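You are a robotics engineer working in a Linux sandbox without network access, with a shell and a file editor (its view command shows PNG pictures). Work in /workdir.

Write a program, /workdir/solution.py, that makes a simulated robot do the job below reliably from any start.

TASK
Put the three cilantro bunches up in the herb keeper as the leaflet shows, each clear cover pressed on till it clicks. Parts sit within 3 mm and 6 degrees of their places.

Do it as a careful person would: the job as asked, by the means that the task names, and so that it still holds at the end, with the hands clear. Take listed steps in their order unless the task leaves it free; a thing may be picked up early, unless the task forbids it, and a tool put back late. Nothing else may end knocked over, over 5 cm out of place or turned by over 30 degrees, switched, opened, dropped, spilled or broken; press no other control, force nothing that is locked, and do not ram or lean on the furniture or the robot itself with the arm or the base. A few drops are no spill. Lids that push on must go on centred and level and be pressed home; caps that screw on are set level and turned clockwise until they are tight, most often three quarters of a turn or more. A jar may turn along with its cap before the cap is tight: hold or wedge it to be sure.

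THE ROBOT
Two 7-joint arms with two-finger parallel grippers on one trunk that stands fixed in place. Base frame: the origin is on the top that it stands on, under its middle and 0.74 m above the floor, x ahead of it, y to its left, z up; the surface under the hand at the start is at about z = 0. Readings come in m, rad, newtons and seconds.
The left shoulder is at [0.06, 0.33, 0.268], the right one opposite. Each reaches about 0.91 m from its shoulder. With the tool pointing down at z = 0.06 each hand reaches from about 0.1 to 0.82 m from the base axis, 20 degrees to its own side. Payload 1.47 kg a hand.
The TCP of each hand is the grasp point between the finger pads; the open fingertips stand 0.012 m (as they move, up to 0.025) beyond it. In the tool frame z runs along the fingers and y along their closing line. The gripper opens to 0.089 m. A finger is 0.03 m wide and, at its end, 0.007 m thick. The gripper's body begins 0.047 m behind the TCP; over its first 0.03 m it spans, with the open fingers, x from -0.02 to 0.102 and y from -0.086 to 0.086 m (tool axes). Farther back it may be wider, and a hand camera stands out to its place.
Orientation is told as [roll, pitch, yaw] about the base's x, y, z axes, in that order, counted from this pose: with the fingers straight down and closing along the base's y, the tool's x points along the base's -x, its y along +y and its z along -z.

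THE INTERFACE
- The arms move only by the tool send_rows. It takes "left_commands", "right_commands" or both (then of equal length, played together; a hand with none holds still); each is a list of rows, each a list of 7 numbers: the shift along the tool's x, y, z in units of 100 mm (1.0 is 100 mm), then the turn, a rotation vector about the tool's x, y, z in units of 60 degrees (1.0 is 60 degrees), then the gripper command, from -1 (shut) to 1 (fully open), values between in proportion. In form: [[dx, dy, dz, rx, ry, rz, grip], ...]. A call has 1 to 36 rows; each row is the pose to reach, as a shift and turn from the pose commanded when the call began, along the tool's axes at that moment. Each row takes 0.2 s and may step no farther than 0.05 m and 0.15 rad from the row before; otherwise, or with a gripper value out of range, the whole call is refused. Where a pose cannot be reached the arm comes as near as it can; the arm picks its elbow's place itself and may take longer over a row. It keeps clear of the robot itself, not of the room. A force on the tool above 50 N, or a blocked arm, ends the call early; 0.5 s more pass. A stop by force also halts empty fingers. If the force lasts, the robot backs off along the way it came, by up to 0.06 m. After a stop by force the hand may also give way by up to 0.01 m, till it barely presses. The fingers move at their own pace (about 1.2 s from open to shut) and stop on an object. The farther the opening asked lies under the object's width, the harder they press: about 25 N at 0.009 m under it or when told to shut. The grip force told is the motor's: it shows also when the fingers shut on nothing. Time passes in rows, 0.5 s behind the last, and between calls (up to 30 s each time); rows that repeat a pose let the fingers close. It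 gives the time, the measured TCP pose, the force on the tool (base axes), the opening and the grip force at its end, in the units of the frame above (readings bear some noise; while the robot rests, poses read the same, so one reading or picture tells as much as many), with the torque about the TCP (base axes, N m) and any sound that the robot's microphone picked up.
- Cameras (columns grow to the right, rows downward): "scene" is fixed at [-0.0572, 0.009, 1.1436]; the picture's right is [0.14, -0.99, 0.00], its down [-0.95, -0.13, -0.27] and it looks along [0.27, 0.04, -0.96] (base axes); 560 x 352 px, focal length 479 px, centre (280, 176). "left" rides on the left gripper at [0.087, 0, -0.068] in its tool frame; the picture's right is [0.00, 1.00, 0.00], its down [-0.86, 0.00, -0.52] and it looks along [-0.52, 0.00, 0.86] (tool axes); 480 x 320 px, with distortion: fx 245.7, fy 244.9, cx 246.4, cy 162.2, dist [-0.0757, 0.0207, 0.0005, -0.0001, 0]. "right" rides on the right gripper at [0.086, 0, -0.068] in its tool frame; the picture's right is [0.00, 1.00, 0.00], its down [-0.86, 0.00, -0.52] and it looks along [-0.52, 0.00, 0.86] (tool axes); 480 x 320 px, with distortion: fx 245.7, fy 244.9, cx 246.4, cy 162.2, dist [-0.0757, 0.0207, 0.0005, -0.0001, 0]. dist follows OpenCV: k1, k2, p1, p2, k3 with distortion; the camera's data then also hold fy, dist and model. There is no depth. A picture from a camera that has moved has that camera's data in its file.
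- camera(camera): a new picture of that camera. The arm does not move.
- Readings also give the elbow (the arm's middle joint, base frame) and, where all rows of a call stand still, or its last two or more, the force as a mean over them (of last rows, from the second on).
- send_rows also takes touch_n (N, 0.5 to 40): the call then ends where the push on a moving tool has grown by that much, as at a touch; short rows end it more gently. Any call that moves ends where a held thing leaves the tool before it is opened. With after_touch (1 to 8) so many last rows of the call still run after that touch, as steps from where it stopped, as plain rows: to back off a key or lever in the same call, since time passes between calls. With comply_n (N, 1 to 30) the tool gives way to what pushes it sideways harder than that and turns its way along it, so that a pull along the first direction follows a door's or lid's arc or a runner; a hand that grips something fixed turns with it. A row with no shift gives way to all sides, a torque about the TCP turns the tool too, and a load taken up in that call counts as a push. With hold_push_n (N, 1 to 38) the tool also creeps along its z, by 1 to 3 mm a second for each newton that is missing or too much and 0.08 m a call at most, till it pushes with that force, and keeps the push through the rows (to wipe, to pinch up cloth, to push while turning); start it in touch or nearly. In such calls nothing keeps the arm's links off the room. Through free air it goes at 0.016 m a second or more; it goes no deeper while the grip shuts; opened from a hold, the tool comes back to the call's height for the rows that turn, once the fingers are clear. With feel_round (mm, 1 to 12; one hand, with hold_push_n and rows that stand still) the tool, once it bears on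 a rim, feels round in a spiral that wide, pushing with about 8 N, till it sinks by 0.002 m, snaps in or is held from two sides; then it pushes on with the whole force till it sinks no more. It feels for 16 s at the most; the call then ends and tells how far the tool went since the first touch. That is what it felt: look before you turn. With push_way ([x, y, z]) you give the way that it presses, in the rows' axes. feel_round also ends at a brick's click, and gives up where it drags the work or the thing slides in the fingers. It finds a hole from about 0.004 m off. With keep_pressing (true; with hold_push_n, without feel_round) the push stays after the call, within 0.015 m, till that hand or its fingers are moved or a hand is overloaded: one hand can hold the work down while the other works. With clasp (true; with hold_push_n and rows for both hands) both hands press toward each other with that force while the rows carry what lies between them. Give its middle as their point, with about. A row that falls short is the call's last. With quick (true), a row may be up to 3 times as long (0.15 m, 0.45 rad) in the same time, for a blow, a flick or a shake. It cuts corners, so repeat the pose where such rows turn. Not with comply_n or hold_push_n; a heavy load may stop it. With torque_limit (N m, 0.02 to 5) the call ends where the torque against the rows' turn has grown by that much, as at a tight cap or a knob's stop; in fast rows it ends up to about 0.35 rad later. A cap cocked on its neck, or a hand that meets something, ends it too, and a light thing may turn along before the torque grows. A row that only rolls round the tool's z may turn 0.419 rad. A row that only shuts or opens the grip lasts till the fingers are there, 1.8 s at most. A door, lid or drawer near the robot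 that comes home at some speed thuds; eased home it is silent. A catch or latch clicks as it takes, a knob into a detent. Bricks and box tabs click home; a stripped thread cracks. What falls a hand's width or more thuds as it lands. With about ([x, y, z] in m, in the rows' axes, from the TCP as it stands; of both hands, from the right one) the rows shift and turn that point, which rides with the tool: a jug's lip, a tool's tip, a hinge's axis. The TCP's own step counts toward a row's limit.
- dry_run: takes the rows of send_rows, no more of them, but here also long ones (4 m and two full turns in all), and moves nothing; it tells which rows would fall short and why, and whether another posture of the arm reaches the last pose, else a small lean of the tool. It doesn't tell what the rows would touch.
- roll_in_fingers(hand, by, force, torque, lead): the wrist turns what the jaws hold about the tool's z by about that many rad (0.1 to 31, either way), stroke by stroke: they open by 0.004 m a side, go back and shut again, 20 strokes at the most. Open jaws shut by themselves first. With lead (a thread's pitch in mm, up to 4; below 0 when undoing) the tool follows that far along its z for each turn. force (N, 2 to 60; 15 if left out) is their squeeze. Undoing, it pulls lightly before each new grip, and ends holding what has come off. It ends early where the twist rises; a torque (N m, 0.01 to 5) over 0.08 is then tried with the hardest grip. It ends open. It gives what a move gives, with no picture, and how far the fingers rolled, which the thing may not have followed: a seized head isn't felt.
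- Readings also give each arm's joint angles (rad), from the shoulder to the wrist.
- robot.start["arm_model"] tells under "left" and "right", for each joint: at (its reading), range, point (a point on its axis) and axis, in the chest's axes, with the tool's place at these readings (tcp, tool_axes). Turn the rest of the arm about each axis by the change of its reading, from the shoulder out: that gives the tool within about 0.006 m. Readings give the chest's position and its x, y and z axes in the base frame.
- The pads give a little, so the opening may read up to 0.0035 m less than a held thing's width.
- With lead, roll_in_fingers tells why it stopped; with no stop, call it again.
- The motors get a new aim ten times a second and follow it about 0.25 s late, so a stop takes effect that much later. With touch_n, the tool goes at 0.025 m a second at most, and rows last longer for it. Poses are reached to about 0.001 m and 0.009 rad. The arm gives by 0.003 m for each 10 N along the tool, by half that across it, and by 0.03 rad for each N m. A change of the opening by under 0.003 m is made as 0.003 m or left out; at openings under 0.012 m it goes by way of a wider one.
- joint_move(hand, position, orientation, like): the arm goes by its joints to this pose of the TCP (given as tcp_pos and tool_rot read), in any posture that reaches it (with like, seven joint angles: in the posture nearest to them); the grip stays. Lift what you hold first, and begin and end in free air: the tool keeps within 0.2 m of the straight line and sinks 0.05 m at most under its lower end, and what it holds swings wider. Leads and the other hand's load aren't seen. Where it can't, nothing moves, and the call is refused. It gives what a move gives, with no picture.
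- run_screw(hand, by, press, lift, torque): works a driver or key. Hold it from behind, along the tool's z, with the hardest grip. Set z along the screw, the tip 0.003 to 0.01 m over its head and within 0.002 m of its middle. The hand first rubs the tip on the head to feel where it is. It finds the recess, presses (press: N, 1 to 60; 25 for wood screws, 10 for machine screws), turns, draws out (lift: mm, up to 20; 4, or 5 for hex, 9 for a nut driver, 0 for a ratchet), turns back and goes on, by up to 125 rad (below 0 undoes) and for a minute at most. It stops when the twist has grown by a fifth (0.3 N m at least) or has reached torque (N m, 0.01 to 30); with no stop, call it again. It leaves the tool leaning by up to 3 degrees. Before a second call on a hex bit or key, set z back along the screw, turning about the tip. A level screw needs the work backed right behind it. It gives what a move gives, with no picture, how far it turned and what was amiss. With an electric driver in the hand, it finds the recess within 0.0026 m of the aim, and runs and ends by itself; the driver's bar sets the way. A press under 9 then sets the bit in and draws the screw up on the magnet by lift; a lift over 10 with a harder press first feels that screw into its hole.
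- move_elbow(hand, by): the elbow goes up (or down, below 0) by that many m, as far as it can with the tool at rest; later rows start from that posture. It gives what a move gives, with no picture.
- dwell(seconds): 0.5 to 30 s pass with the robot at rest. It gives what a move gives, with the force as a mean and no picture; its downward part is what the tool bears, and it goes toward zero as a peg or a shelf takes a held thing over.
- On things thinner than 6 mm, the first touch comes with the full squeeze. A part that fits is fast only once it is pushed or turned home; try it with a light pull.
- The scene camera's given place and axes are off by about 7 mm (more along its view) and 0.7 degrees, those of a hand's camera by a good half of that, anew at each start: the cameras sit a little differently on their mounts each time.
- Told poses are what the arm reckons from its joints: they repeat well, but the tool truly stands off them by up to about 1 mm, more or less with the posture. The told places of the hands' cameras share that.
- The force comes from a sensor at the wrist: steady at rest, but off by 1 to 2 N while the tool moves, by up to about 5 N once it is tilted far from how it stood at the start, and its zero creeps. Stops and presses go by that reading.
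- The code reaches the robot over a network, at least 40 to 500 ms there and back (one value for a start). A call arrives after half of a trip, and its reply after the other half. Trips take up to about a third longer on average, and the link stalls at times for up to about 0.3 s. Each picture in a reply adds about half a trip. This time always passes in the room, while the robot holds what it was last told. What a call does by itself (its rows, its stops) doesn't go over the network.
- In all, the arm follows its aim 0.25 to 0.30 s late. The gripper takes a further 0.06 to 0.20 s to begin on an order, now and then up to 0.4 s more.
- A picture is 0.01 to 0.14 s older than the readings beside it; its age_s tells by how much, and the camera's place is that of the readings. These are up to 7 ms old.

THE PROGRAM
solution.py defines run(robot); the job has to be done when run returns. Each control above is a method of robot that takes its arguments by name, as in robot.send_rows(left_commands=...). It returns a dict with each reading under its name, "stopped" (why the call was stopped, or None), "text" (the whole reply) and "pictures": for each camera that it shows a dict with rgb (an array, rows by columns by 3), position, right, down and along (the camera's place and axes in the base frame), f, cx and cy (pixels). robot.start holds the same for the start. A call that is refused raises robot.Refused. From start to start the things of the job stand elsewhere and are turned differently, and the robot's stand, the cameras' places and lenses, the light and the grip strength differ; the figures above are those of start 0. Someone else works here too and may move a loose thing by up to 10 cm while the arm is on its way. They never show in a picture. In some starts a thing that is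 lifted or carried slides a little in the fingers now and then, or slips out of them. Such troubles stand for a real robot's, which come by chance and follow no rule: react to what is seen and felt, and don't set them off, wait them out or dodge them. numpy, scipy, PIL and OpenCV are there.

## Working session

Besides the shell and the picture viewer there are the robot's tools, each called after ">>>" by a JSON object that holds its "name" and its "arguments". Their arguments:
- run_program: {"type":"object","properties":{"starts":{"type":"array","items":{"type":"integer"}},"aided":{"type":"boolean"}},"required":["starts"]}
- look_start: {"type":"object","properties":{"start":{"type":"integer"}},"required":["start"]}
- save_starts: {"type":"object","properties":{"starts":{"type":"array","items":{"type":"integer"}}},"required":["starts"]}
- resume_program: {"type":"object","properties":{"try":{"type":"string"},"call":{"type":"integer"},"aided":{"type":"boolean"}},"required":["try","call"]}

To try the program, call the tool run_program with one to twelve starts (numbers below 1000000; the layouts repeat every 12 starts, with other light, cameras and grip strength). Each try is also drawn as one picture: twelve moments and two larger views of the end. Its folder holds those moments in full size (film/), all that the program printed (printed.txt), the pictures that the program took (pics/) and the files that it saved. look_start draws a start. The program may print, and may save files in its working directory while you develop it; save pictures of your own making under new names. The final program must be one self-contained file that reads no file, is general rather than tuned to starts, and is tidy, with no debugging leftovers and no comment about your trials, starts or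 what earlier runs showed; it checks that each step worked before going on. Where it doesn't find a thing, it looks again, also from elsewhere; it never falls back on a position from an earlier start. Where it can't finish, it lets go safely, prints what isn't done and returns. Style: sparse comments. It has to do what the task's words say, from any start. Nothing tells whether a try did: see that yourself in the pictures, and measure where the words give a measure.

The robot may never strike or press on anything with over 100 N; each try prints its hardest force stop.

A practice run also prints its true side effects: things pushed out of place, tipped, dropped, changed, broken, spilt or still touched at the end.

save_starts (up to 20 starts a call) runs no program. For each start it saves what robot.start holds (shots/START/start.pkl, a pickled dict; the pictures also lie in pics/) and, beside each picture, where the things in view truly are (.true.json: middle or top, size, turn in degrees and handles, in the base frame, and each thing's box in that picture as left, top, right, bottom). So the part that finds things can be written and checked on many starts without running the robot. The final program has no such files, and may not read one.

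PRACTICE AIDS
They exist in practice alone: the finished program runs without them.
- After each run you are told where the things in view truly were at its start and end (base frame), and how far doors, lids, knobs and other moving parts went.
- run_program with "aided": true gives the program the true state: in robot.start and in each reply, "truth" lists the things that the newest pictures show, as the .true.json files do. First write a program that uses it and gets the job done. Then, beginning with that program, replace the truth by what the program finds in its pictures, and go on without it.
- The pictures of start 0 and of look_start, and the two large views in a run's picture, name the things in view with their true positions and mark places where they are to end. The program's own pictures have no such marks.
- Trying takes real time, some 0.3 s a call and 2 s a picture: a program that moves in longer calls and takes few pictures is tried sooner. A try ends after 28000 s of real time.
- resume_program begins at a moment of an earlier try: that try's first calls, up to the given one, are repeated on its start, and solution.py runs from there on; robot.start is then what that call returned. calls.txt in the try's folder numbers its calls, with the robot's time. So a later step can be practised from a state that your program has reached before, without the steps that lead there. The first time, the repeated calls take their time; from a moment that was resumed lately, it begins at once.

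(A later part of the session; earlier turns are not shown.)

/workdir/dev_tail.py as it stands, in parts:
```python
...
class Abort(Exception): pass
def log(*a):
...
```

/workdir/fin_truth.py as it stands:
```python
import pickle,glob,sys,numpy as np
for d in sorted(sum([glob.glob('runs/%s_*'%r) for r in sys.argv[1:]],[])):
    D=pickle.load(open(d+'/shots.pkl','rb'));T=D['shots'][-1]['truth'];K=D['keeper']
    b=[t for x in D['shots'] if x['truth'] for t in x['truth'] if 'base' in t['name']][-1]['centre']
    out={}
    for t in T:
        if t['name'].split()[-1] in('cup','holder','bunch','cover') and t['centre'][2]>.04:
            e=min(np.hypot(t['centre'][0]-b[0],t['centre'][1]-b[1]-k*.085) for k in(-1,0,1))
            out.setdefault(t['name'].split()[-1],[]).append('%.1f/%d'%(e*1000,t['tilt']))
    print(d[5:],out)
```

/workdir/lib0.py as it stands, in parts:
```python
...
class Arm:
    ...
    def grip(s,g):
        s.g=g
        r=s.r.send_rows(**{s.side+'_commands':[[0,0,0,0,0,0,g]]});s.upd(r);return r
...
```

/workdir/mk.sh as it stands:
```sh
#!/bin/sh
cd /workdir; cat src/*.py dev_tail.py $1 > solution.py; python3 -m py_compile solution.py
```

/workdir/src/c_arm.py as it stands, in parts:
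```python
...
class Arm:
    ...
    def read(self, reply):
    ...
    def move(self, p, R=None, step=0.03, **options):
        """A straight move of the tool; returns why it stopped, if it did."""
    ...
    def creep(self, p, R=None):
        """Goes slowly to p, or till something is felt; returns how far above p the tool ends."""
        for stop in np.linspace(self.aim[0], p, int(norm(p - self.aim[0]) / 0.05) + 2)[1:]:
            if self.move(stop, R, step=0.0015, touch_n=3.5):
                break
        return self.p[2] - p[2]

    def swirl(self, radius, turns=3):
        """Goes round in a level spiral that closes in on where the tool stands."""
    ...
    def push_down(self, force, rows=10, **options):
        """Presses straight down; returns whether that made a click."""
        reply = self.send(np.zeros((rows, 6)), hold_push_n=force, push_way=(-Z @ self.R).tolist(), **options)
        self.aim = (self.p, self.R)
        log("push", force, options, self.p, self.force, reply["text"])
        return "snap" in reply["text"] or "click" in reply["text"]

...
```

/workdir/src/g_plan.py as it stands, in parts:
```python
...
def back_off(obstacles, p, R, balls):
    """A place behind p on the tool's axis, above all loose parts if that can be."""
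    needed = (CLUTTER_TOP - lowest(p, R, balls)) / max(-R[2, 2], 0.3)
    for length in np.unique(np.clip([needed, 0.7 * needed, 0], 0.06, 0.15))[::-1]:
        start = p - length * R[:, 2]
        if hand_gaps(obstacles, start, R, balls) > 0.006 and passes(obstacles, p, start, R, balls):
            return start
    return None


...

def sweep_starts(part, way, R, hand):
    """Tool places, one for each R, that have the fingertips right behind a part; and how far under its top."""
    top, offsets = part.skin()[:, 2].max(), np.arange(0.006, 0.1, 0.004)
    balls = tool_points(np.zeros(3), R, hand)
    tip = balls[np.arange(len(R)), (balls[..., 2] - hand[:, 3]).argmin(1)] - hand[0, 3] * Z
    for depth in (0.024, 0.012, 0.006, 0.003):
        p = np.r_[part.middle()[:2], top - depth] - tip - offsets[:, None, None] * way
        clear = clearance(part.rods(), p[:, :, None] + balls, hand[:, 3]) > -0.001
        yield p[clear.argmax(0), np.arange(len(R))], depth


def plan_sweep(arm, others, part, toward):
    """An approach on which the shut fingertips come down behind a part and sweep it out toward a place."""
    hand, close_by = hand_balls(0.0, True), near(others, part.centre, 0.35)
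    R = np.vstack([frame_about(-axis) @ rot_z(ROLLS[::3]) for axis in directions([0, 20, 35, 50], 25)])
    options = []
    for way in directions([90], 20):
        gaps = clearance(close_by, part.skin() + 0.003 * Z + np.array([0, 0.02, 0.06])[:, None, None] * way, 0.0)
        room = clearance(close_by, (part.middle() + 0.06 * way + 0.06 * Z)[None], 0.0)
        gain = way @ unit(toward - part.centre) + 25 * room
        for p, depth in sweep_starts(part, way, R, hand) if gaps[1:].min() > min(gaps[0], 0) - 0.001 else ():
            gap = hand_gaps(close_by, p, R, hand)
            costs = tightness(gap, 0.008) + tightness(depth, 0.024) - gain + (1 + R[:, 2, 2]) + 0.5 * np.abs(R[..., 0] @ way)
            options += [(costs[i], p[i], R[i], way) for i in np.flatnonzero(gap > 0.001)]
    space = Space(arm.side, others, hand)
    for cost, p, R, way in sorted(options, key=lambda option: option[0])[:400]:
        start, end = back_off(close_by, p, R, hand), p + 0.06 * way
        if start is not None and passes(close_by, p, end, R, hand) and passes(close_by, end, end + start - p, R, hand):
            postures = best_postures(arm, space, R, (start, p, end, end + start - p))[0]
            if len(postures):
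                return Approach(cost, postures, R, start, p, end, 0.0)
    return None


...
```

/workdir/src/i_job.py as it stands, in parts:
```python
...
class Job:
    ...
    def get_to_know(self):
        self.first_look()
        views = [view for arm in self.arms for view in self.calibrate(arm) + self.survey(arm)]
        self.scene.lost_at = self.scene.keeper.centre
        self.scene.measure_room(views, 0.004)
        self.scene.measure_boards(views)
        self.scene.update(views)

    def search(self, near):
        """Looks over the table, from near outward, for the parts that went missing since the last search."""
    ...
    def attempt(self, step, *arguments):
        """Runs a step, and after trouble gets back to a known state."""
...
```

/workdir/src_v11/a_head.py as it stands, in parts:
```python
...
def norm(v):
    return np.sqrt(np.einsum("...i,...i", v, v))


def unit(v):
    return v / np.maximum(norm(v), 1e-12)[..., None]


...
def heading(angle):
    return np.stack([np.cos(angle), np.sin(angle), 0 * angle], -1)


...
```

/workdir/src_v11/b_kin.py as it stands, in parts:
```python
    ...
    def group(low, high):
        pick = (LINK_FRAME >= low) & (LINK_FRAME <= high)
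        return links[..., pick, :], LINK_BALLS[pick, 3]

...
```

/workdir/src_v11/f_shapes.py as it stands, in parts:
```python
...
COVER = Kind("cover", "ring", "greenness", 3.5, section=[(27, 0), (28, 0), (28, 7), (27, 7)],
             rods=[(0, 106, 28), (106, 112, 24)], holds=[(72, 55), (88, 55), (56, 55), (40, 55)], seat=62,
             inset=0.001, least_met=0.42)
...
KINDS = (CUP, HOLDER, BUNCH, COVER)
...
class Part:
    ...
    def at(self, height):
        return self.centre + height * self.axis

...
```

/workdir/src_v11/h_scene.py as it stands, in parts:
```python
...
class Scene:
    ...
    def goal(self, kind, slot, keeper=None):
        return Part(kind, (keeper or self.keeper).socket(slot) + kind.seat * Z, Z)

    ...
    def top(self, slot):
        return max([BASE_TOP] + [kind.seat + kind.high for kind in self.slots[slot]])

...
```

```bash
cd /workdir; head -3 runs/041_start246/calls.txt | cut -c1-300; awk '{print}' runs/041_start246/calls.txt | sed -n 105,160p | cut -c1-200; cat dev_tail.py | head -70
```

```text
1 1.2 s send_rows
2 2.6 s send_rows
3 4.2 s joint_move
105 208.0 s joint_move
106 213.6 s send_rows
107 215.0 s send_rows
108 219.6 s send_rows
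109 224.2 s send_rows
110 226.8 s send_rows
111 229.0 s joint_move
112 231.0 s send_rows
113 232.0 s dwell
114 233.1 s dwell
115 235.5 s joint_move
116 235.6 s camera
117 237.5 s joint_move
118 239.3 s joint_move
119 239.3 s camera
120 240.8 s joint_move
121 240.8 s camera
122 251.5 s joint_move
123 265.3 s send_rows
124 267.3 s joint_move
125 269.4 s joint_move
126 275.0 s send_rows
127 276.3 s send_rows
128 280.9 s send_rows
129 285.7 s send_rows
130 288.5 s send_rows
131 290.8 s joint_move
132 292.9 s send_rows
133 294.0 s dwell
134 295.1 s dwell
135 297.4 s joint_move
136 297.4 s camera
137 299.3 s joint_move
138 300.9 s joint_move
139 301.0 s camera
140 302.5 s joint_move
141 302.6 s camera
142 312.8 s joint_move
143 314.6 s joint_move
144 327.9 s send_rows
145 330.0 s joint_move
146 335.6 s send_rows
147 337.2 s send_rows
148 341.8 s send_rows
149 346.4 s send_rows
150 349.0 s send_rows
151 351.2 s joint_move
152 353.2 s send_rows
153 354.2 s dwell
154 355.3 s dwell
155 357.6 s joint_move
156 357.7 s camera
157 360.2 s joint_move
158 360.3 s camera
159 362.7 s joint_move
160 362.8 s camera


# dev
import pickle,traceback,time
LOGF=open('log.txt','w');SAVED=[];TRUTH=[None];T0=time.process_time()
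NAMES={'cup':'keeper cup','stem holder':'stem holder','bunch':'cilantro bunch','cover':'clear cover'}
NT=[0];MAXTROUBLE=6;MAXTIME=2300
class Abort(Exception): pass
def log(*a):
    def f(x):
        if isinstance(x,np.ndarray): return np.round(x,4 if np.abs(x).max(initial=0)<1.0001 else 1).tolist()
        if isinstance(x,(float,np.floating)): return round(float(x),4)
        if isinstance(x,str) and 'tcp_pos' in x: return '|'.join(l for l in x.split('\n') if not l.startswith(('left_','right_','chest','time_s')) and 'joints allow' not in l)
        return x
    print(*map(f,a),file=LOGF,flush=True)
    if a[0]=='TROUBLE':
        NT[0]+=1
        if NT[0]>MAXTROUBLE: raise Abort('troubles')
def report_part(tag,p):
    T=TRUTH[0]
    if not T: return
    m=p.at((p.kind.low+p.kind.high)/2);T=[t for t in T if t['name']==NAMES[p.kind.name]]
    if T:
        t=min(T,key=lambda t:norm(m-t['centre']));log('   TRUE',tag,p.kind.name,t['centre'],'tilt',t['tilt'],'est-true',np.round((m-t['centre'])*1000,1).tolist(),round(np.degrees(angle_between(p.axis,Z)),1))
def report(scene):
    log('loose',' '.join('%s(%d,%d,%d|%d|%.2f)'%(p.kind.name[:2],*np.round(p.centre*1000),round(np.degrees(angle_between(p.axis,Z))),p.met) for p in scene.loose),'cpu',round(time.process_time()-T0))
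SNAPS=[]
def snap():
    j=JOB[0];c=j.scene
    SNAPS.append(dict(q={a.side:a.q for a in j.arms},keeper=c.keeper.pose,eye=c.scene_eye,edges=c.edges,easel=c.easel.pose,boards=[(b.centre,b.R,b.half) for b in c.boards+c.rails],
        loose=[(p.kind.name,p.centre,p.axis) for p in c.loose],slots=[[k.name for k in s] for s in c.slots]));log('  snap',len(SNAPS)-1)
_choose=Job.choose
def _c(s,kind): snap();return _choose(s,kind)
Job.choose=_c
class Spy:
    def __init__(s,r): s.r=r;s.n=0;s.hard='';s.old={}
    def __getattr__(s,k):
        f=getattr(s.r,k)
        if k in('start','Refused'): return f
        def g(**a):
            r=f(**a);s.n+=1;CALLS[0]+=1
            if r.get('time_s',0)>MAXTIME: raise Abort('time')
            if r.get('truth'):
                TRUTH[0]=r['truth']['things'] if isinstance(r['truth'],dict) else r['truth']
                for t in TRUTH[0]:
                    c=np.array(t['centre']);old=s.old.get(t['name'],[])
                    if old and min(norm(c-o) for o in old)>.0015 and c[2]<.045 and k!='camera': log('  MOVED call',s.n,k,t['name'],c,t['tilt'])
                for t in TRUTH[0]: s.old.setdefault(t['name'],[]).append(np.array(t['centre'])) if not any(norm(np.array(t['centre'])-o)<.0015 for o in s.old.get(t['name'],[])) else 0
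            if k=='camera':
                A=[x for x in JOB[0].arms if x.side==a['camera']]
                SAVED.append(dict(call=s.n,cam=a['camera'],pic=r['pictures'][a['camera']],truth=TRUTH[0],opening=A[0].opening if A else None,q={x.side:x.q for x in JOB[0].arms},openings={x.side:x.opening for x in JOB[0].arms}));log('  pic',len(SAVED)-1,'call',s.n)
            for l in r.get('text','').split('\n'):
                if l.startswith('heard') or (l.startswith('hardest') and l!=s.hard): log('  NOTE call',s.n,l)
                if l.startswith('hardest'): s.hard=l
            if r.get('stopped') and 'as was asked' not in r['stopped']: log('  STOP call',s.n,k,r['stopped'],r['left_joint angles'],r['right_joint angles'])
            return r
        return g
JOB=[None];_init=Job.__init__;_run=run
def _i(s,robot): _init(s,robot);JOB[0]=s
Job.__init__=_i
import threading,os,faulthandler
def _dog():
    t=time.time();last=(0,t)
    while time.time()-t<3000 and time.time()-last[1]<420:
        time.sleep(5)
        if CALLS[0]!=last[0]: last=(CALLS[0],time.time())
    log('WATCHDOG');faulthandler.dump_traceback(LOGF);os._exit(3)
CALLS=[0];threading.Thread(target=_dog,daemon=True).start()
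JS=[];_js=Arm.joint_step
def _j(s,q):
```

```bash
cd /workdir; cp -r src src_v12_sweep; python3 - <<'E'
from ed import *
import re
s=open('src/g_plan.py').read()
i=s.index('\n\ndef sweep_starts'); j=s.index('    return None\n',s.index('def plan_sweep'))+len('    return None\n')
s=s[:i]+s[j:]
open('src/g_plan.py','w').write(s)
E
cp src_v11/i_job.py src/i_job.py; diff -r src src_v11; sed -n 322,545p src/i_job.py
```

```text
diff -r src/g_plan.py src_v11/g_plan.py
15,16c15
<         across = Y if abs(self.held.axis[1]) < 0.7 else X
<         R = frame_about(part.axis) @ rot_z(rolls) @ frame_about(self.held.axis, across).T
---
>         R = frame_about(part.axis) @ rot_z(rolls) @ frame_about(self.held.axis, Y).T
54,57d52
<     length = kind.high - kind.low
<     for axis in (Y, -Y) if length < FULL_OPENING - 0.02 else ():  # end to end, for a part that lies against something
<         grips += [Grip(Part(kind, (finger_tip(length) - depth) * Z, axis), length, 2.5 - 50 * depth)
<                   for depth in (0.004, -0.004)]
                                                 key=lambda place: (place.can_roll(), round(abs(place.axis[1])))))

    # ------------------------------------------------------------ putting a part up

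    def post_watcher(self, arm, put):
        """Brings the other arm's camera to where it sees the held part from the side; False if it can't."""
        watcher, held = self.other(arm), arm.grip.part(arm.p, arm.R)
        end = held.at(held.kind.low)
        down = follow(arm.side, arm.q, put.p, put.R)
        postures = [q for q in (down, follow(arm.side, down, put.end, put.R)) if np.isfinite(q).all()]
        ways = directions([50, 65], 14)
        hand, links = hand_balls(arm.opening), arm.links()
        blocking = [Balls(tool_points(arm.p, arm.R, hand), hand[:, 3]), Balls(links[:, :3], links[:, 3])]
        beside = [part for part in self.scene.put_up() if norm((part.centre - end)[:2]) > 0.04]
        blocking += self.scene.fixtures() + [rod for part in beside for rod in part.rods()]
        greens = [rod for part in beside if part.kind is BUNCH for rod in part.rods()]
        marks = [end, end - 0.075 * Z] if held.kind is COVER else [end + 0.01 * Z]
        rays = ways[:, None] * np.linspace(0.03, 0.28, 18)[:, None]
        sight = clearance(blocking, np.hstack([mark + rays for mark in marks]), 0.0)
        behind = clearance(greens, marks[-1] - rays, 0.0)
        across = np.abs(unit(ways * [1, 1, 0]) @ arm.R[:, 1])
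        cost = 1 - across + tightness(sight, 0.025) + 0.3 * tightness(np.maximum(behind, 0), 0.02) + 0.3 * ways[:, 2]
        cost += 0.15 * norm(end + 0.25 * ways - watcher.p)
        target = end - min(0.05, (end[2] - BASE_TOP) / 2) * Z
        for i in np.argsort(cost)[:24]:
            for distance in (0.23, 0.29):
                poses = [watcher.lens.tool_pose(end + distance * ways[i], target, down)
                         for down in heading(ROLLS[::3]) @ frame_about(ways[i]).T]
                if sight[i] > 0 and self.travel_to_any(watcher, poses, also=[arm.body(q) for q in postures]):
                    log("watcher", ways[i], distance, "across", across[i], "sight", sight[i], "behind", behind[i])
                    return True
        log("no watcher")
        return False

    def insert(self, arm, slot, put, views):
        """Lowers the held part into its slot; returns whether it got there."""
        scene, kind = self.scene, arm.grip.held.kind
        keeper, met = scene.keeper.refit(views, scene.open_slots(CUP))
        if met < 0.1 and len(views) > 1:
            raise Trouble("the keeper base is not where it was")
        goal = scene.goal(kind, slot, Keeper((keeper.pose + scene.keeper.pose) / 2) if met > 0.3 else None)
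        goal.centre[2] += arm.grip.drop(scene.top(slot))
        p, R = arm.grip.nearest_pose(goal, put.R)
        rim = p + (scene.top(slot) - goal.at(kind.low)[2]) * Z
        aside = np.zeros(3)
        if kind is COVER:
            bunch = leaning_bunch(scene.goal(BUNCH, slot), views)
            report_part("leaning", bunch)
            aside = (bunch.at(BUNCH.high - 0.012) - goal.centre) * [1, 1, 0]
        if arm.move(rim + aside + 0.008 * Z, R, step=0.005, touch_n=4):
            return False
        if kind is COVER:
            if arm.creep(rim + aside - 0.02 * Z) > 0.004 or arm.creep(rim - 0.055 * Z) > 0.004:
                log("on leaves", (arm.p - rim) * 1000)
                return False
            arm.swirl(0.009)  # its wall stands the bunch upright
        short = arm.creep(p - (0.0 if kind is BUNCH else 0.002) * Z)
        log("down", (arm.p - p) * 1000, arm.force)
        for reach in {CUP: (4,), HOLDER: (4,), BUNCH: (), COVER: (5, 9)}[kind]:
            if short > 0.007:
                arm.push_down(8, rows=3, feel_round=reach)
                short = arm.creep(np.r_[arm.p[:2], p[2] - 0.002]) if arm.p[2] > p[2] else 0
                log("down again", (arm.p - p) * 1000, arm.force)
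        return short < (0.012 if kind is BUNCH else 0.007)

    def measure_grip(self, arm, lookers):
        """Finds how the part sits in the fingers; returns the views, and whether it sits about as was thought."""
        guess = arm.grip.part(arm.p, arm.R)
        views = [self.view(looker, guess.centre) for looker in lookers]
        seen = held_part(guess, views)
        if not seen and guess.kind is BUNCH and len(views) > 1:
            raise Trouble("the bunch does not show between the fingers")
        seen = seen or guess
        arm.grip = Grip(Part(seen.kind, (seen.centre - arm.p) @ arm.R, seen.axis @ arm.R), arm.grip.width)
        log("hold", (seen.centre - guess.centre) * 1000, np.degrees(angle_between(seen.axis, guess.axis)))
        report_part("held", seen)
        return views, seen.matches(guess, 0.006, 0.1)

    def put_up(self, arm, slot, put):
        scene, kind, watcher = self.scene, arm.grip.held.kind, self.other(arm)
        for attempt in range(5):
            self.park(watcher)
            put = self.slot_put(arm, arm.grip, slot).best() if attempt else put
            if not put:
                raise Trouble(f"there is no way to the keeper with the {kind.name}")
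            if not self.travel(arm, put.postures):
                arm.snags.append((put.p, put.R))
                continue
            log("put", slot, put.cost, put.R[:, 2], put.R[:, 0])
            lookers = [arm, watcher] if self.post_watcher(arm, put) else [arm]
            views, as_planned = self.measure_grip(arm, lookers)
            if as_planned:
                if self.insert(arm, slot, put, views):
                    break
                arm.snags.append((put.p, put.R))
                arm.move(np.r_[arm.p[:2], put.start[2]], step=0.01)
        else:
            raise Trouble(f"the {kind.name} does not go into its place")
        if kind is COVER and (arm.push_down(13) or arm.push_down(20)):
            scene.clicked.add(slot)
        scene.slots[slot].append(kind)
        arm.let_go(put)
        arm.snags.clear()
        goal = scene.goal(kind, slot)
        if kind is COVER:
            seated = slot in scene.clicked
        else:
            seated = scene.is_seated(kind, slot, [self.view(looker, goal.centre) for looker in lookers])
        if not seated and not self.press_home(arm, slot):
            raise Trouble(f"the {kind.name} is not in its place", goal.centre)

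    def press_home(self, arm, slot):
        """Presses a slot's top part home with the fingertips; if it isn't felt to be there, strikes it off the slot."""
        kind, seated = self.scene.slots[slot][-1], False
        if kind in RIM_OPENING:
            self.park(self.other(arm))
            top = self.scene.goal(kind, slot).at(kind.high) + finger_tip(RIM_OPENING[kind]) * Z
            above = top + (0.06 if kind is COVER else 0.08) * Z
            if not self.hover(arm, above):
                raise Trouble(f"there is no way to the top of the {kind.name}")
            arm.set_opening(RIM_OPENING[kind])
            arm.move(top + 0.025 * Z, step=0.005, touch_n=4) or arm.creep(top - 0.007 * Z)
            log("top", kind.name, (arm.p - top) * 1000)
            seated = slot in self.scene.clicked and abs(arm.p[2] - top[2]) < 0.003
            if not seated and -0.004 < arm.p[2] - top[2] < 0.015:
                if any(arm.push_down(force) for force in ((13, 22, 34) if kind is COVER else (10,))):
                    self.scene.clicked.add(slot)
                seated = arm.p[2] - top[2] < (0.006 if kind is COVER else 0.002)
                log("pressed", (arm.p - top) * 1000)
            arm.move(above, step=0.015)
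        if not seated:
            self.scene.slots[slot].pop()
            self.scene.clicked.discard(slot)
        return seated

    # ------------------------------------------------------------ the whole

    def bring(self, kind):
        self.look_closely(kind)
        if not self.scene.loose_parts(kind):
            self.tries[kind] += 3
            self.unfound = 0
            raise Trouble(f"no {kind.name} is in sight", self.scene.lost_at)
        choice = self.choose(kind)
        if not choice:
            return self.make_reachable(kind)
        arm, part, slot, (_, grip, pick, put) = choice
        self.take(arm, part, grip, pick)
        self.put_up(arm, slot, put)

    def empty_hands(self):
        for arm in self.arms:
            arm.read(self.robot.dwell(seconds=0.5))
            if arm.grip:
                self.park(self.other(arm))
                self.lay_down(arm, self.resting_places(arm, arm.grip.held))

    def recover(self, trouble):
        """Empties the hands and finds out anew where things are."""
        print("Looking again, as", trouble)
        self.empty_hands()
        near = self.scene.keeper.centre if trouble.near is None else trouble.near
        at_keeper = self.scene.keeper.box().distance(near * [1, 1, 0]) < 0.01
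        if not at_keeper:
            self.scene.update(self.look_around(near))
        if at_keeper or self.scene.missing(*KINDS) > self.unfound:
            self.review_keeper()
        self.search(near)

    def attempt(self, step, *arguments):
        """Runs a step, and after trouble gets back to a known state."""
        for _ in range(5):
            try:
                return step(*arguments)
            except Trouble as trouble:
                log("TROUBLE", trouble, trouble.near)
                step, arguments = self.recover, [trouble]
            except ValueError as error:
                log("TROUBLE", traceback.format_exc())
                step, arguments = self.recover, [Trouble(f"the pictures made no sense: {error}")]
        raise arguments[0]

    def put_all_up(self):
        while kind := next((kind for kind in KINDS if self.scene.open_slots(kind) and self.tries[kind] < 12), None):
            if kind is BUNCH and not self.tries[kind]:
                self.attempt(self.secure_cover)
            self.tries[kind] += 1
            self.attempt(self.bring, kind)

    def work(self):
        self.get_to_know()
        self.attempt(self.search, self.scene.keeper.centre)
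        self.put_all_up()
        self.attempt(self.review_keeper)
        self.put_all_up()

    def finish(self):
        """Leaves the hands empty and clear; returns what is not done."""
        try:
            self.empty_hands()
            for arm in self.arms:
                self.park(arm)
        except (Trouble, ValueError) as trouble:
            print("The hands could not be cleared:", trouble)
        undone = []
        for slot, kinds in enumerate(self.scene.slots):
            if COVER not in kinds:
                undone.append(f"place {slot + 1} has no {KINDS[len(kinds)].name}")
            elif slot not in self.scene.clicked:
                undone.append(f"cover {slot + 1} did not click")
        return undone


def run(robot):
    job = Job(robot)
    try:
        job.work()
    except (Trouble, ValueError) as trouble:
        print("Stopped:", trouble)
    undone = job.finish()
    print("Not done: " + "; ".join(undone) if undone else "Done: all three covers clicked.")
```

```bash
cd /workdir; cat runs/040_start273/printed.txt | cut -c1-400 | head -40; tail -75 runs/040_start273/calls.txt | awk '{printf "%s:%.1f:%s ", $1, $2-p, substr($4,1,1); p=$2} END{print ""}'
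```

```text
Done: all three covers clicked.
358:834.8:c 359:0.6:c 360:3.1:s 361:4.7:s 362:5.9:s 363:8.3:s 364:7.4:s 365:2.9:s 366:2.9:s 367:2.4:s 368:1.9:s 369:2.3:j 370:2.0:j 371:2.5:j 372:1.5:j 373:2.1:s 374:2.3:s 375:4.5:s 376:2.9:s 377:3.0:s 378:1.7:s 379:2.5:j 380:2.4:j 381:0.5:c 382:2.2:j 383:0.4:c 384:2.8:j 385:2.4:j 386:0.4:c 387:3.4:s 388:1.9:j 389:1.2:s 390:0.4:c 391:5.0:s 392:6.3:s 393:1.5:s 394:1.7:s 395:3.2:s 396:2.5:j 397:2.0:j 398:2.0:j 399:2.4:j 400:2.0:j 401:0.4:c 402:0.7:c 403:3.1:s 404:4.7:s 405:5.9:s 406:8.3:s 407:4.7:s 408:19.1:s 409:1.5:s 410:2.9:s 411:3.0:s 412:2.7:s 413:2.6:s 414:3.0:j 415:2.6:j 416:2.1:s 417:2.3:s 418:4.8:s 419:3.0:s 420:2.9:s 421:1.7:s 422:1.7:j 423:0.4:c 424:2.0:j 425:0.5:c 426:2.4:j 427:2.3:j 428:0.4:c 429:1.8:d 430:1.4:d 431:2.4:j 432:2.4:s 
```

```bash
cd /workdir; for d in runs/038_start* runs/039_start* runs/040_start*; do echo -n "$d: "; python3 - $d <<'E'
import sys
L=[l.split() for l in open(sys.argv[1]+'/calls.txt') if l[0].isdigit()]
t=[float(l[1]) for l in L];d=[0]+[b-a for a,b in zip(t,t[1:])]
out=[]
for i in range(3,len(L)-8):
    if all(l[3]=='send_rows' for l in L[i-3:i+3]) and 7.8<d[i]<8.9 and 5.3<d[i-1]<6.6 and 4.2<d[i-2]<5.4:
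        j=i+1;s=[]
        while L[j][3]=='send_rows' and j<len(L)-1: s.append('%.1f'%d[j]);j+=1
        out.append(' '.join(s))
print(' | '.join(out))
E
done; grep -h -A4 "^swirl" runs/038_start*/log.txt | grep -E "^down|^swirl" | cut -c1-110 | paste - - | head -30
```

```text
runs/038_start256: 7.1 2.9 2.9 2.4 1.9 | 6.1 2.6 1.5 2.9 2.9 2.3 1.9 | 7.1 2.9 3.0 2.3 3.1
runs/038_start257: 7.4 3.0 3.1 2.4 2.1 | 6.2 18.4 1.7 3.0 3.0 2.5 2.0 | 7.3 3.1 2.9 2.6 3.0
runs/038_start258: 7.4 3.0 3.1 2.5 2.1 | 7.2 3.1 3.0 2.5 2.2 | 7.4 3.0 3.1 2.5 2.6
runs/038_start259: 7.2 2.6 2.7 2.1 1.6 | 7.1 2.7 2.6 2.1 1.6 | 7.1 2.7 2.6 2.1 2.9
runs/038_start260: 6.8 2.7 2.6 2.1 1.7 | 7.2 2.6 2.7 2.1 2.2 | 7.0 2.7 2.7 2.1 2.2
runs/038_start261: 7.0 2.7 2.6 2.2 1.7 | 6.9 2.7 2.7 2.1 1.6 | 6.9 2.7 2.6 2.1 2.9
runs/038_start262: 7.1 2.7 2.7 2.1 1.7 | 7.1 2.7 2.7 2.2 1.6 | 6.9 2.8 2.7 2.2 2.3
runs/038_start263: 7.1 2.6 2.7 2.1 1.7 | 7.0 2.7 2.7 2.1 1.7 | 7.1 2.7 2.7 1.7 2.9
runs/039_start264: 7.0 2.9 2.8 2.2 2.0 | 7.4 2.9 2.8 2.3 2.0 | 7.3 2.8 2.8 2.3 3.0
runs/039_start265: 6.7 2.7 2.7 2.1 1.7 | 6.9 2.7 2.7 2.2 1.6 | 7.1 2.6 2.7 2.1 1.7
runs/039_start266: 7.0 2.6 1.7 1.6 | 7.0 2.7 2.0 2.4 | 7.2 2.6 2.6 2.0 2.9
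runs/039_start267: 7.2 2.7 2.7 2.2 1.7 | 7.0 2.7 2.7 2.1 1.7 | 6.9 2.7 2.7 2.1 1.7
runs/039_start268: 7.0 2.6 2.7 2.1 1.6 | 7.0 2.7 2.6 2.2 1.7 | 6.8 2.7 2.6 2.5 2.6
runs/039_start269: 7.2 2.9 3.0 2.4 1.9 | 7.2 3.0 3.0 2.4 1.9 | 7.6 3.0 3.0 2.4 3.2
runs/039_start270: 6.8 2.6 2.6 2.1 1.6 | 7.0 2.6 2.6 2.1 1.6 | 6.9 2.6 2.6 2.1 2.2
runs/039_start271: 6.9 2.7 2.6 2.2 1.7 | 6.9 2.7 2.6 2.1 1.7 | 4.7 7.2 1.2 2.7 2.6 2.2 2.8
runs/040_start272: 7.3 2.9 2.9 2.3 1.9 | 7.3 3.1 2.9 2.3 2.5 | 7.3 2.9 2.9 2.4 2.6
runs/040_start273: 7.3 2.9 2.9 2.3 2.0 | 7.4 2.9 2.9 2.4 1.9 | 4.7 19.1 1.5 2.9 3.0 2.7 2.6
runs/040_start274: 7.1 2.9 3.0 2.3 1.9 | 7.3 2.9 2.9 2.6 1.9 | 7.3 2.9 3.0 2.3 2.5
runs/040_start275: 7.0 2.8 2.7 2.2 1.8 | 7.2 2.7 2.8 2.2 1.8 | 4.6 8.0 2.1 2.8 2.7 2.2 2.8
runs/040_start276: 6.9 2.7 2.6 2.2 1.6 | 7.3 2.7 2.7 2.1 1.7 | 7.0 2.7 2.7 2.1 1.8
runs/040_start277: 7.3 2.8 2.8 2.4 1.9 | 7.2 2.8 2.8 2.2 1.9 | 7.1 2.8 2.8 2.2 1.8
runs/040_start278: 6.4 6.3 1.6 3.1 3.0 2.4 2.1 | 7.4 3.1 3.0 2.6 2.6 | 7.4 3.1 3.1 2.4 3.3
runs/040_start279: 7.1 2.7 2.8 2.0 1.7 | 7.1 2.8 2.7 2.2 1.8
swirl None [0.4441, 0.4531, 0.3587] [-0.9, 0.8, -0.5]	down [-0.2, 0.3, 2.3] [-0.5, 0.4, 0.8]
swirl None [-0.0549, 0.3798, -0.1223] [-2.3, 1.2, 0.6]	down [0.5, 0.4, 10.4] [-2.2, 0.9, 1.8]
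down again [0.4, 0.8, 2.0] [-2.2, 1.1, 2.2]	swirl None [0.8194, 0.456, -0.1167] [-1.3, -0.6, 1.7]
down [0.1, 0.4, 2.4] [-1.7, -0.7, 3.2]	swirl None [0.0943, 0.4845, -0.1261] [-1.8, 0.7, 0.7]
down [0.4, 0.4, 1.9] [-1.5, 0.5, 2.2]	swirl None [-0.3782, 0.4733, -0.115] [-1.5, 1.7, 1.0]
down [-0.2, 0.2, 9.4] [-1.4, 1.6, 0.9]	down again [5.3, 0.8, 0.4] [-2.4, 1.2, 2.4]
swirl None [0.4894, 0.2688, 0.3291] [-2.5, 2.5, 0.4]	down [0.2, 0.5, 1.7] [-2.5, 2.9, 2.0]
swirl None [0.5812, 0.3015, 0.3748] [0.0, -0.2, -0.7]	down [0.4, 0.3, 1.9] [0.0, -0.3, 0.3]
swirl None [0.4538, 0.0023, 0.4057] [0.7, -0.9, -1.6]	down [0.4, -0.2, 2.6] [0.6, -1.0, 0.3]
swirl None [-0.0523, -0.0268, -0.1877] [1.0, -1.2, -1.4]	down [0.5, -0.1, 2.1] [1.0, -1.3, 0.4]
swirl None [-0.1809, 0.9823, -0.155] [0.4, 0.6, -0.6]	down [0.4, 0.7, 1.4] [0.2, 0.2, 0.8]
swirl None [0.4101, 0.0364, 0.0109] [0.3, 1.1, -0.3]	down [0.2, 0.2, 2.0] [0.7, 0.6, 0.7]
swirl None [0.4064, 0.3149, 0.0305] [-0.1, 1.6, -0.1]	down [0.4, -0.1, 1.1] [0.0, 1.8, 1.1]
swirl None [-0.2566, 0.4162, -0.1709] [0.0, -0.5, -0.7]	down [0.2, 0.1, 2.5] [0.0, 0.0, 0.6]
swirl None [0.3123, -0.2594, 0.207] [0.3, -0.7, -1.2]	down [0.0123, 0.3406, 0.907] [0.1, -0.9, 0.5]
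swirl None [0.2486, -0.1164, -0.3762] [0.5, 1.2, -1.7]	down [-0.2, 0.2, 1.6] [0.6, 1.0, -0.2]
swirl None [0.1823, 0.7831, -0.031] [0.3, 0.9, -0.6]	down [0.5, -0.2, 1.6] [0.4, 0.9, 0.7]
swirl None [-0.0319, 0.2121, -0.3799] [0.8, 1.3, 0.3]	down [0.8, 0.2, 1.2] [0.9, 1.4, 1.5]
swirl None [0.0692, 0.0794, -0.3756] [0.4, 0.4, -0.8]	down [0.4, -0.0, 1.5] [0.7, 0.5, 0.6]
swirl None [0.6595, -0.1252, -0.0377] [-0.9, -1.5, -0.7]	down [0.7, 0.9, 1.8] [-0.7, -1.3, 0.4]
swirl None [0.4519, 0.3198, 0.061] [-0.8, -1.5, -1.4]	down [0.6, 0.7, 2.3] [-0.7, -1.7, 0.2]
swirl None [-0.2294, 0.0873, 0.0543] [-0.4, -2.2, -0.3]	down [0.5, -0.0, 2.3] [-0.3, -1.5, 1.5]
swirl None [0.2791, -0.2107, -0.0698] [-0.1, -0.5, -0.8]	down [0.6, 0.5, 2.6] [-0.2, -0.4, 0.3]
swirl None [0.2268, 0.252, -0.5292] [0.2, -0.2, -1.1]	down [-0.6, 0.3, 1.6] [0.5, -0.6, 0.5]
swirl None [-0.0749, 0.4669, -0.2417] [-0.1, 0.1, -1.1]	down [-0.0749, 0.5669, 0.9583] [-0.1, 0.2, 0.3]
```

```bash
cd /workdir; for d in runs/03[5-8]_start*; do python3 - $d <<'E'
import sys,re
d=sys.argv[1]
try: L=open(d+'/log.txt').read().split('\n')
except: sys.exit()
for i,l in enumerate(L):
    if 'TRUE held cover' in l:
        w=[x for x in L[max(0,i-12):i] if x.startswith(('watcher','no watcher'))]
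        put=[x for x in L[max(0,i-25):i] if x.startswith('put ')]
        h=[x for x in L[max(0,i-3):i] if x.startswith('hold')]
        dn=[x for x in L[i:i+22] if x.startswith('down')]
        e=eval(re.search(r'est-true (\[.*?\])',l).group(1))
        if max(map(abs,e[:2]))>1.9 or len(dn)>1: print(d[5:],put[-1][:6] if put else '',l.split('tilt')[1],h[-1][:32],w[-1][:75] if w else '',[x[:32] for x in dn])
E
done; grep -h "TRUE held cover" runs/03[5-8]_start*/log.txt | wc -l; grep -n "def held_part" -A62 src/f_shapes.py
```

```text
035_start251 put 1   1 est-true [-0.5, -0.3, 0.5] 0.4 hold [-1.3, 1.0, -0.2] 0.0571 watcher [0.7744, 0.4709, 0.4226] 0.23 across 0.9998 sight 0.0431 behind 0.0 ['down [0.2, 0.1, 21.2] [-1.4, 0.5', 'down again [-0.6, -1.5, 2.4] [-1']
035_start252 put 1   0 est-true [0.1, -0.2, 0.4] 0.2 hold [0.417, 0.0746, 0.0966] 0.0 watcher [-0.2367, -0.7286, 0.6428] 0.29 across 0.9903 sight 0.0212 behind 0 ['down [0.1, 0.4, 20.1] [2.0, -0.4', 'down again [-0.1, -2.1, 1.6] [1.']
035_start254 put 0   0 est-true [-1.7, 2.1, 1.4] 0.1 hold [-0.4026, 0.8483, 0.4876] 0 watcher [0.6186, 0.6624, 0.4226] 0.29 across 0.9579 sight 0.0358 behind 0.0 ['down [0.3, 0.3, 11.3] [0.3, 0.8,', 'down again [4.6, 2.3, 3.7] [-0.9']
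035_start255 put 0   1 est-true [2.7, -0.8, 1.5] 0.2 hold [2.4, -1.8, 0.5] 0.0512 watcher [0.417, 0.8047, 0.4226] 0.23 across 0.992 sight 0.05 behind 0.0194 ['down [0.1, -0.5, 3.0] [1.4, 0.1,']
035_start255 put 1   1 est-true [1.4, -2.3, 0.5] 0.1 hold [1.9, -2.4, 0.4] 0.0454 watcher [0.7744, 0.4709, 0.4226] 0.23 across 0.9997 sight 0.0445 behind 0.0 ['down [-0.1, -0.3, 1.8] [0.9, 0.6']
038_start256 put 1   0 est-true [-1.9, 0.3, 0.4] 0.3 hold [-1.3, -0.3, 0.2] 0.2359 watcher [-0.5226, 0.7404, 0.4226] 0.23 across 0.8153 sight 0.0206 behind 0. ['down [0.5, 0.4, 10.4] [-2.2, 0.9', 'down again [0.4, 0.8, 2.0] [-2.2']
038_start257 put 1   2 est-true [0.6, -0.7, -0.7] 0.2 hold [-1.1, 0.1, -2.0] 0.0971 watcher [0.6186, 0.6624, 0.4226] 0.23 across 0.8399 sight 0.0301 behind 0.0 ['down [-0.2, 0.2, 9.4] [-1.4, 1.6', 'down again [5.3, 0.8, 0.4] [-2.4']
038_start262 put 1   1 est-true [-2.2, 0.4, 0.3] 0.1 hold [-1.5, -0.5, 0.4] 0.018 watcher [-0.5226, 0.7404, 0.4226] 0.23 across 0.8174 sight 0.0205 behind 0. ['down [0.6, 0.7, 2.3] [-0.7, -1.7']
48
268:def held_part(guess, views):
269-    """The part in the hand that took the first view. It may have slid or turned between the flat pads."""
270-    p, R = views[0].p, views[0].R
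271-    if guess.kind is BUNCH:
272-        return held_bunch(guess, p, R, views[1]) if len(views) > 1 else None
273-    ticks = np.arange(-5, 6) * 0.003
274-    shifts = grid(ticks, [0.0], ticks) @ R.T
275-    slid = max((outline_guesses(guess.kind, views, p + S @ (guess.centre - p), [S @ guess.axis], shifts)[0]
276-                for S in turn(np.outer(np.radians(np.arange(-40, 41, 5)), R[:, 1]))), key=lambda part: part.met)
277-    loose = 1.0 if len(views) > 1 else 0.2
278-    fits = [fit_part(part, views, axes=frame_about(part.axis, R[:, 1]), spread=(.0007, .005, .005, .15 * loose, .012))
279-            for part in (guess, slid)]
280-    part = fits[int(fits[1].met > fits[0].met + 0.06)]
281-    if part.kind in (CUP, HOLDER) and len(views) > 1:  # a narrow flange can also cock between them
282-        cocked = fit_part(part, views, spread=(.005, .005, .005, .1, .1))
283-        log("cocked", cocked.met, np.degrees(angle_between(cocked.axis, part.axis)))
284-        part = cocked if cocked.met > part.met + 0.06 else part
285-    log("held fits", fits[0].met, fits[1].met, (fits[1].centre - fits[0].centre) * 1000, colour_match(part, views))
286-    if part.met < 0.7 * part.kind.least_met:
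287-        return None
288-    if part.kind is COVER and part.matches(guess, 0.004, 0.08):  # its thin ring tells less than the grip does
289-        return fit_part(guess, views, axes=frame_about(guess.axis, R[:, 1]), spread=(.0003, .001, .001, .004, .002))
290-    return part
291-
292-
293-def leaning_bunch(upright, views):
294-    """A bunch that stands in its holder, where it may lean a little; its met tells how clearly the leaves show."""
295-    maps = [cv2.blur(view.leafy, (3, 3)) for view in views]
296-    axes, pivot = directions([0, 3.5, 7], 2.5), upright.at(-0.027)
297-    scores = np.array([contrast(LEAVES, pivot + 0.027 * axis, axis, views, maps, np.zeros((1, 3)), 0.004, 0.004)[0]
298-                       for axis in axes])
299-    axis = unit(np.exp((scores - scores.max()) / 0.015) @ axes)
300-    log("lean", axis, scores.max(), scores.min())
301-    return Part(BUNCH, pivot + 0.027 * axis, axis, scores.max())
302-
303-
304-def identify(kind, views, spot, axes):
305-    """The part that lies at a spot, if there is one."""
306-    ticks = np.arange(-3, 4) * 0.003
307-    guesses = outline_guesses(kind, views, spot, axes, grid(ticks, ticks, ticks[1:-1]))
308-    if guesses[0].met < 0.1:
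309-        return None
310-    unlike = []
311-    for guess in guesses:
312-        if len(unlike) < 4 and all(guess.axis @ other.axis < 0.85 for other in unlike):
313-            unlike.append(guess)
314-    part = max((fit_part(guess, views) for guess in unlike), key=lambda part: part.met + 0.04 * part.axis[2])
315-    match, tint = colour_match(part, views), 1.0
316-    if kind is COVER:
317-        part, tint = glass_side(part, views)
318-    log("identify", kind.name, part.centre, part.axis, len(views), guesses[0].met, "met", part.met, match, tint)
319-    fair = part.met > kind.least_met or (part.met > 0.75 * kind.least_met and part.met + match > 1)
320-    return part if fair and match > 0.2 and tint > 0.12 else None
321-
322-
323-def is_free(part, parts):
324-    """Whether a part takes up other room than these do."""
325-    return not any(clearance(other.rods(), part.middle()[None], 0.0) < -0.004
326-                   or other.kind is part.kind and norm(other.centre - part.centre) < 0.012 for other in parts)
327-
328-
329-def find_parts(kind, views, low, high, fixtures, known, wanted):
330-    """Loose parts of a kind between two corners of the table, other than the known ones."""
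```

```bash
cd /workdir; ls runs/040_start273/pics | tail -30; ls runs/040_start275/pics | tail -22; cat mont.py
```

```text
385_right.json
385_right.png
387_right.json
387_right.png
391_right.json
391_right.png
396_right.json
396_right.png
408_right.json
408_right.png
409_left.json
409_left.png
432_right.json
432_right.png
434_right.json
434_right.png
437_right.json
437_right.png
441_right.json
441_right.png
453_right.json
453_right.png
454_left.json
454_left.png
477_right.json
477_right.png
479_right.json
479_right.png
482_right.json
482_right.png
558_right.json
558_right.png
559_left.json
559_left.png
571_right.json
571_right.png
573_right.json
573_right.png
575_right.json
575_right.png
583_right.json
583_right.png
594_right.json
594_right.png
595_left.json
595_left.png
610_right.json
610_right.png
613_right.json
613_right.png
616_right.json
616_right.png
import sys,cv2,numpy as np
def mont(files,out,cols=3,scale=1.0):
    ims=[cv2.imread(f) if isinstance(f,str) else np.ascontiguousarray(f[...,::-1]) for f in files]
    ims=[cv2.resize(i,None,fx=scale,fy=scale,interpolation=cv2.INTER_CUBIC) for i in ims]
    h=max(i.shape[0] for i in ims);w=max(i.shape[1] for i in ims)
    rows=(len(ims)+cols-1)//cols
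    M=np.zeros((rows*h,cols*w,3),np.uint8)
    for k,i in enumerate(ims):
        M[k//cols*h:k//cols*h+i.shape[0],k%cols*w:k%cols*w+i.shape[1]]=i
    cv2.imwrite(out,M)
if __name__=='__main__':
    mont(sys.argv[4:],sys.argv[1],int(sys.argv[2]),float(sys.argv[3]))
```

```bash
cd /workdir; python3 fin_truth.py 038 2>&1 | grep -A4 257 | cut -c1-250 | head -8; sed -n 70,100p dev_tail.py; cat > x4.py <<'E'

MAXTIME=1000
def state(tag,spot,*a):
    out=[]
    for name in ('cilantro bunch','stem holder','keeper cup'):
        T=[t for t in TRUTH[0] if t['name']==name]
        if T:
            t=min(T,key=lambda t:norm((np.array(t['centre'])-spot)[:2]));out.append((np.round((np.array(t['centre'])-spot*[1,1,0])*1000).astype(int).tolist(),t['tilt']))
    log('@@',tag,*out,*a)
_ins=Job.insert
def ins(self,arm,slot,put,views):
    ok=_ins(self,arm,slot,put,views)
    if arm.grip.held.kind is not COVER or not ok: return ok
    sc=self.scene;goal=sc.goal(COVER,slot);g=goal.centre
    T=min([t for t in TRUTH[0] if t['name']=='keeper cup'],key=lambda t:norm((np.array(t['centre'])-g)[:2]));spot=np.array(T['centre'])
    p=arm.p-.002*Z;h0=p[2]+sc.top(slot)-goal.at(COVER.low)[2]-.055
    state('first',spot,h0-p[2]);rng=np.random.default_rng(int(arm.reply['time_s']*10))
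    arm.move(np.r_[p[:2],h0],step=.006)
    for k in range(7):
        e=(.003,.005,.004,.006,.003,.005,.007)[k]*heading(rng.uniform(0,6.28));c=p+e
        arm.move(np.r_[c[:2],h0],step=.004);arm.swirl(.009);state('swirled',spot,e*1000)
        short=arm.creep(c-.002*Z);state('down',spot,short*1000);felt=False
        for reach in (5,9):
            if short>.007:
                t=arm.reply['time_s'];arm.push_down(8,rows=3,feel_round=reach);felt=True
                short=arm.creep(np.r_[arm.p[:2],p[2]-.002]) if arm.p[2]>p[2] else 0
                state('FELT',spot,reach,(arm.p-p)*1000,arm.reply['time_s']-t,arm.force)
        if felt and short<.007:
            found=arm.p+.001*unit((arm.p-c)*[1,1,0])
            arm.move(np.r_[found[:2],h0],step=.004);state('lifted',spot,arm.force)
            arm.swirl(.009);short=arm.creep(np.r_[found[:2],p[2]-.002]);state('AGAIN',spot,(arm.p-p)*1000)
        arm.move(np.r_[arm.p[:2],h0],step=.004);state('up',spot)
    raise Abort('done')
Job.insert=ins
def work(job):
    job.get_to_know();job.attempt(job.search,job.scene.keeper.centre)
    for kind in KINDS:
        for _ in range(3):
            if not any(kind in s for s in job.scene.slots): job.attempt(job.bring,kind)
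Job.work=work
E
./mk.sh x4.py; grep -n "^def heading" -A4 src/*.py
```

```text
038_start257 {'cup': ['1.0/0', '1.4/0', '1.0/0'], 'holder': ['0.0/0', '1.0/0', '1.4/0'], 'bunch': ['0.0/0', '1.0/0', '1.4/0'], 'cover': ['1.0/0', '1.4/0', '1.0/0']}
038_start258 {'cup': ['0.0/0', '1.0/0', '1.4/0'], 'holder': ['1.0/0', '1.0/0', '1.0/0'], 'bunch': ['1.0/0', '0.0/0', '1.4/0'], 'cover': ['0.0/0', '1.0/0', '1.4/0']}
038_start259 {'cup': ['0.0/0', '0.0/0', '1.0/0'], 'holder': ['1.0/0', '0.0/0', '1.0/0'], 'bunch': ['1.4/0', '1.0/0', '1.0/0'], 'cover': ['0.0/0', '0.0/0', '1.0/0']}
038_start260 {'cup': ['1.0/0', '0.0/0', '0.0/0'], 'holder': ['1.0/0', '0.0/0', '1.0/0'], 'bunch': ['1.0/0', '2.2/0', '1.0/0'], 'cover': ['1.0/0', '0.0/0', '0.0/0']}
038_start261 {'cup': ['2.0/0', '1.0/0', '1.0/0'], 'holder': ['2.0/0', '1.0/0', '1.0/0'], 'bunch': ['1.0/0', '0.0/0', '2.2/0'], 'cover': ['1.0/0', '2.0/0', '1.0/0']}
def _j(s,q):
    q0=s.q.copy();t0=s.reply['time_s'];c0=time.process_time()
    try: _js(s,q)
    finally: JS.append((s.side,q0,q,s.q.copy(),s.reply['time_s'],c0,time.process_time()))
    if np.abs(s.q-q).max()>.25: log('  STRAY',q0,q,s.q)
Arm.joint_step=_j
def run(robot):
    try: _run(Spy(robot))
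    except Exception: log(traceback.format_exc());print('EXC',traceback.format_exc().splitlines()[-1])
    finally:
        import resource;j=JOB[0];log('end cpu',time.process_time()-T0,'MB',resource.getrusage(0).ru_maxrss//1024,'t',max(a.reply['time_s'] for a in j.arms))
        pickle.dump(dict(js=JS,shots=SAVED,snaps=SNAPS,lens={a.side:dict(a.lens.__dict__) for a in j.arms},start=robot.start['pictures'],keeper=j.scene.keeper and j.scene.keeper.pose),open('shots.pkl','wb'))
src/a_head.py:67:def heading(angle):
src/a_head.py-68-    return np.stack([np.cos(angle), np.sin(angle), 0 * angle], -1)
src/a_head.py-69-
src/a_head.py-70-
src/a_head.py-71-def angle_between(a, b):
```

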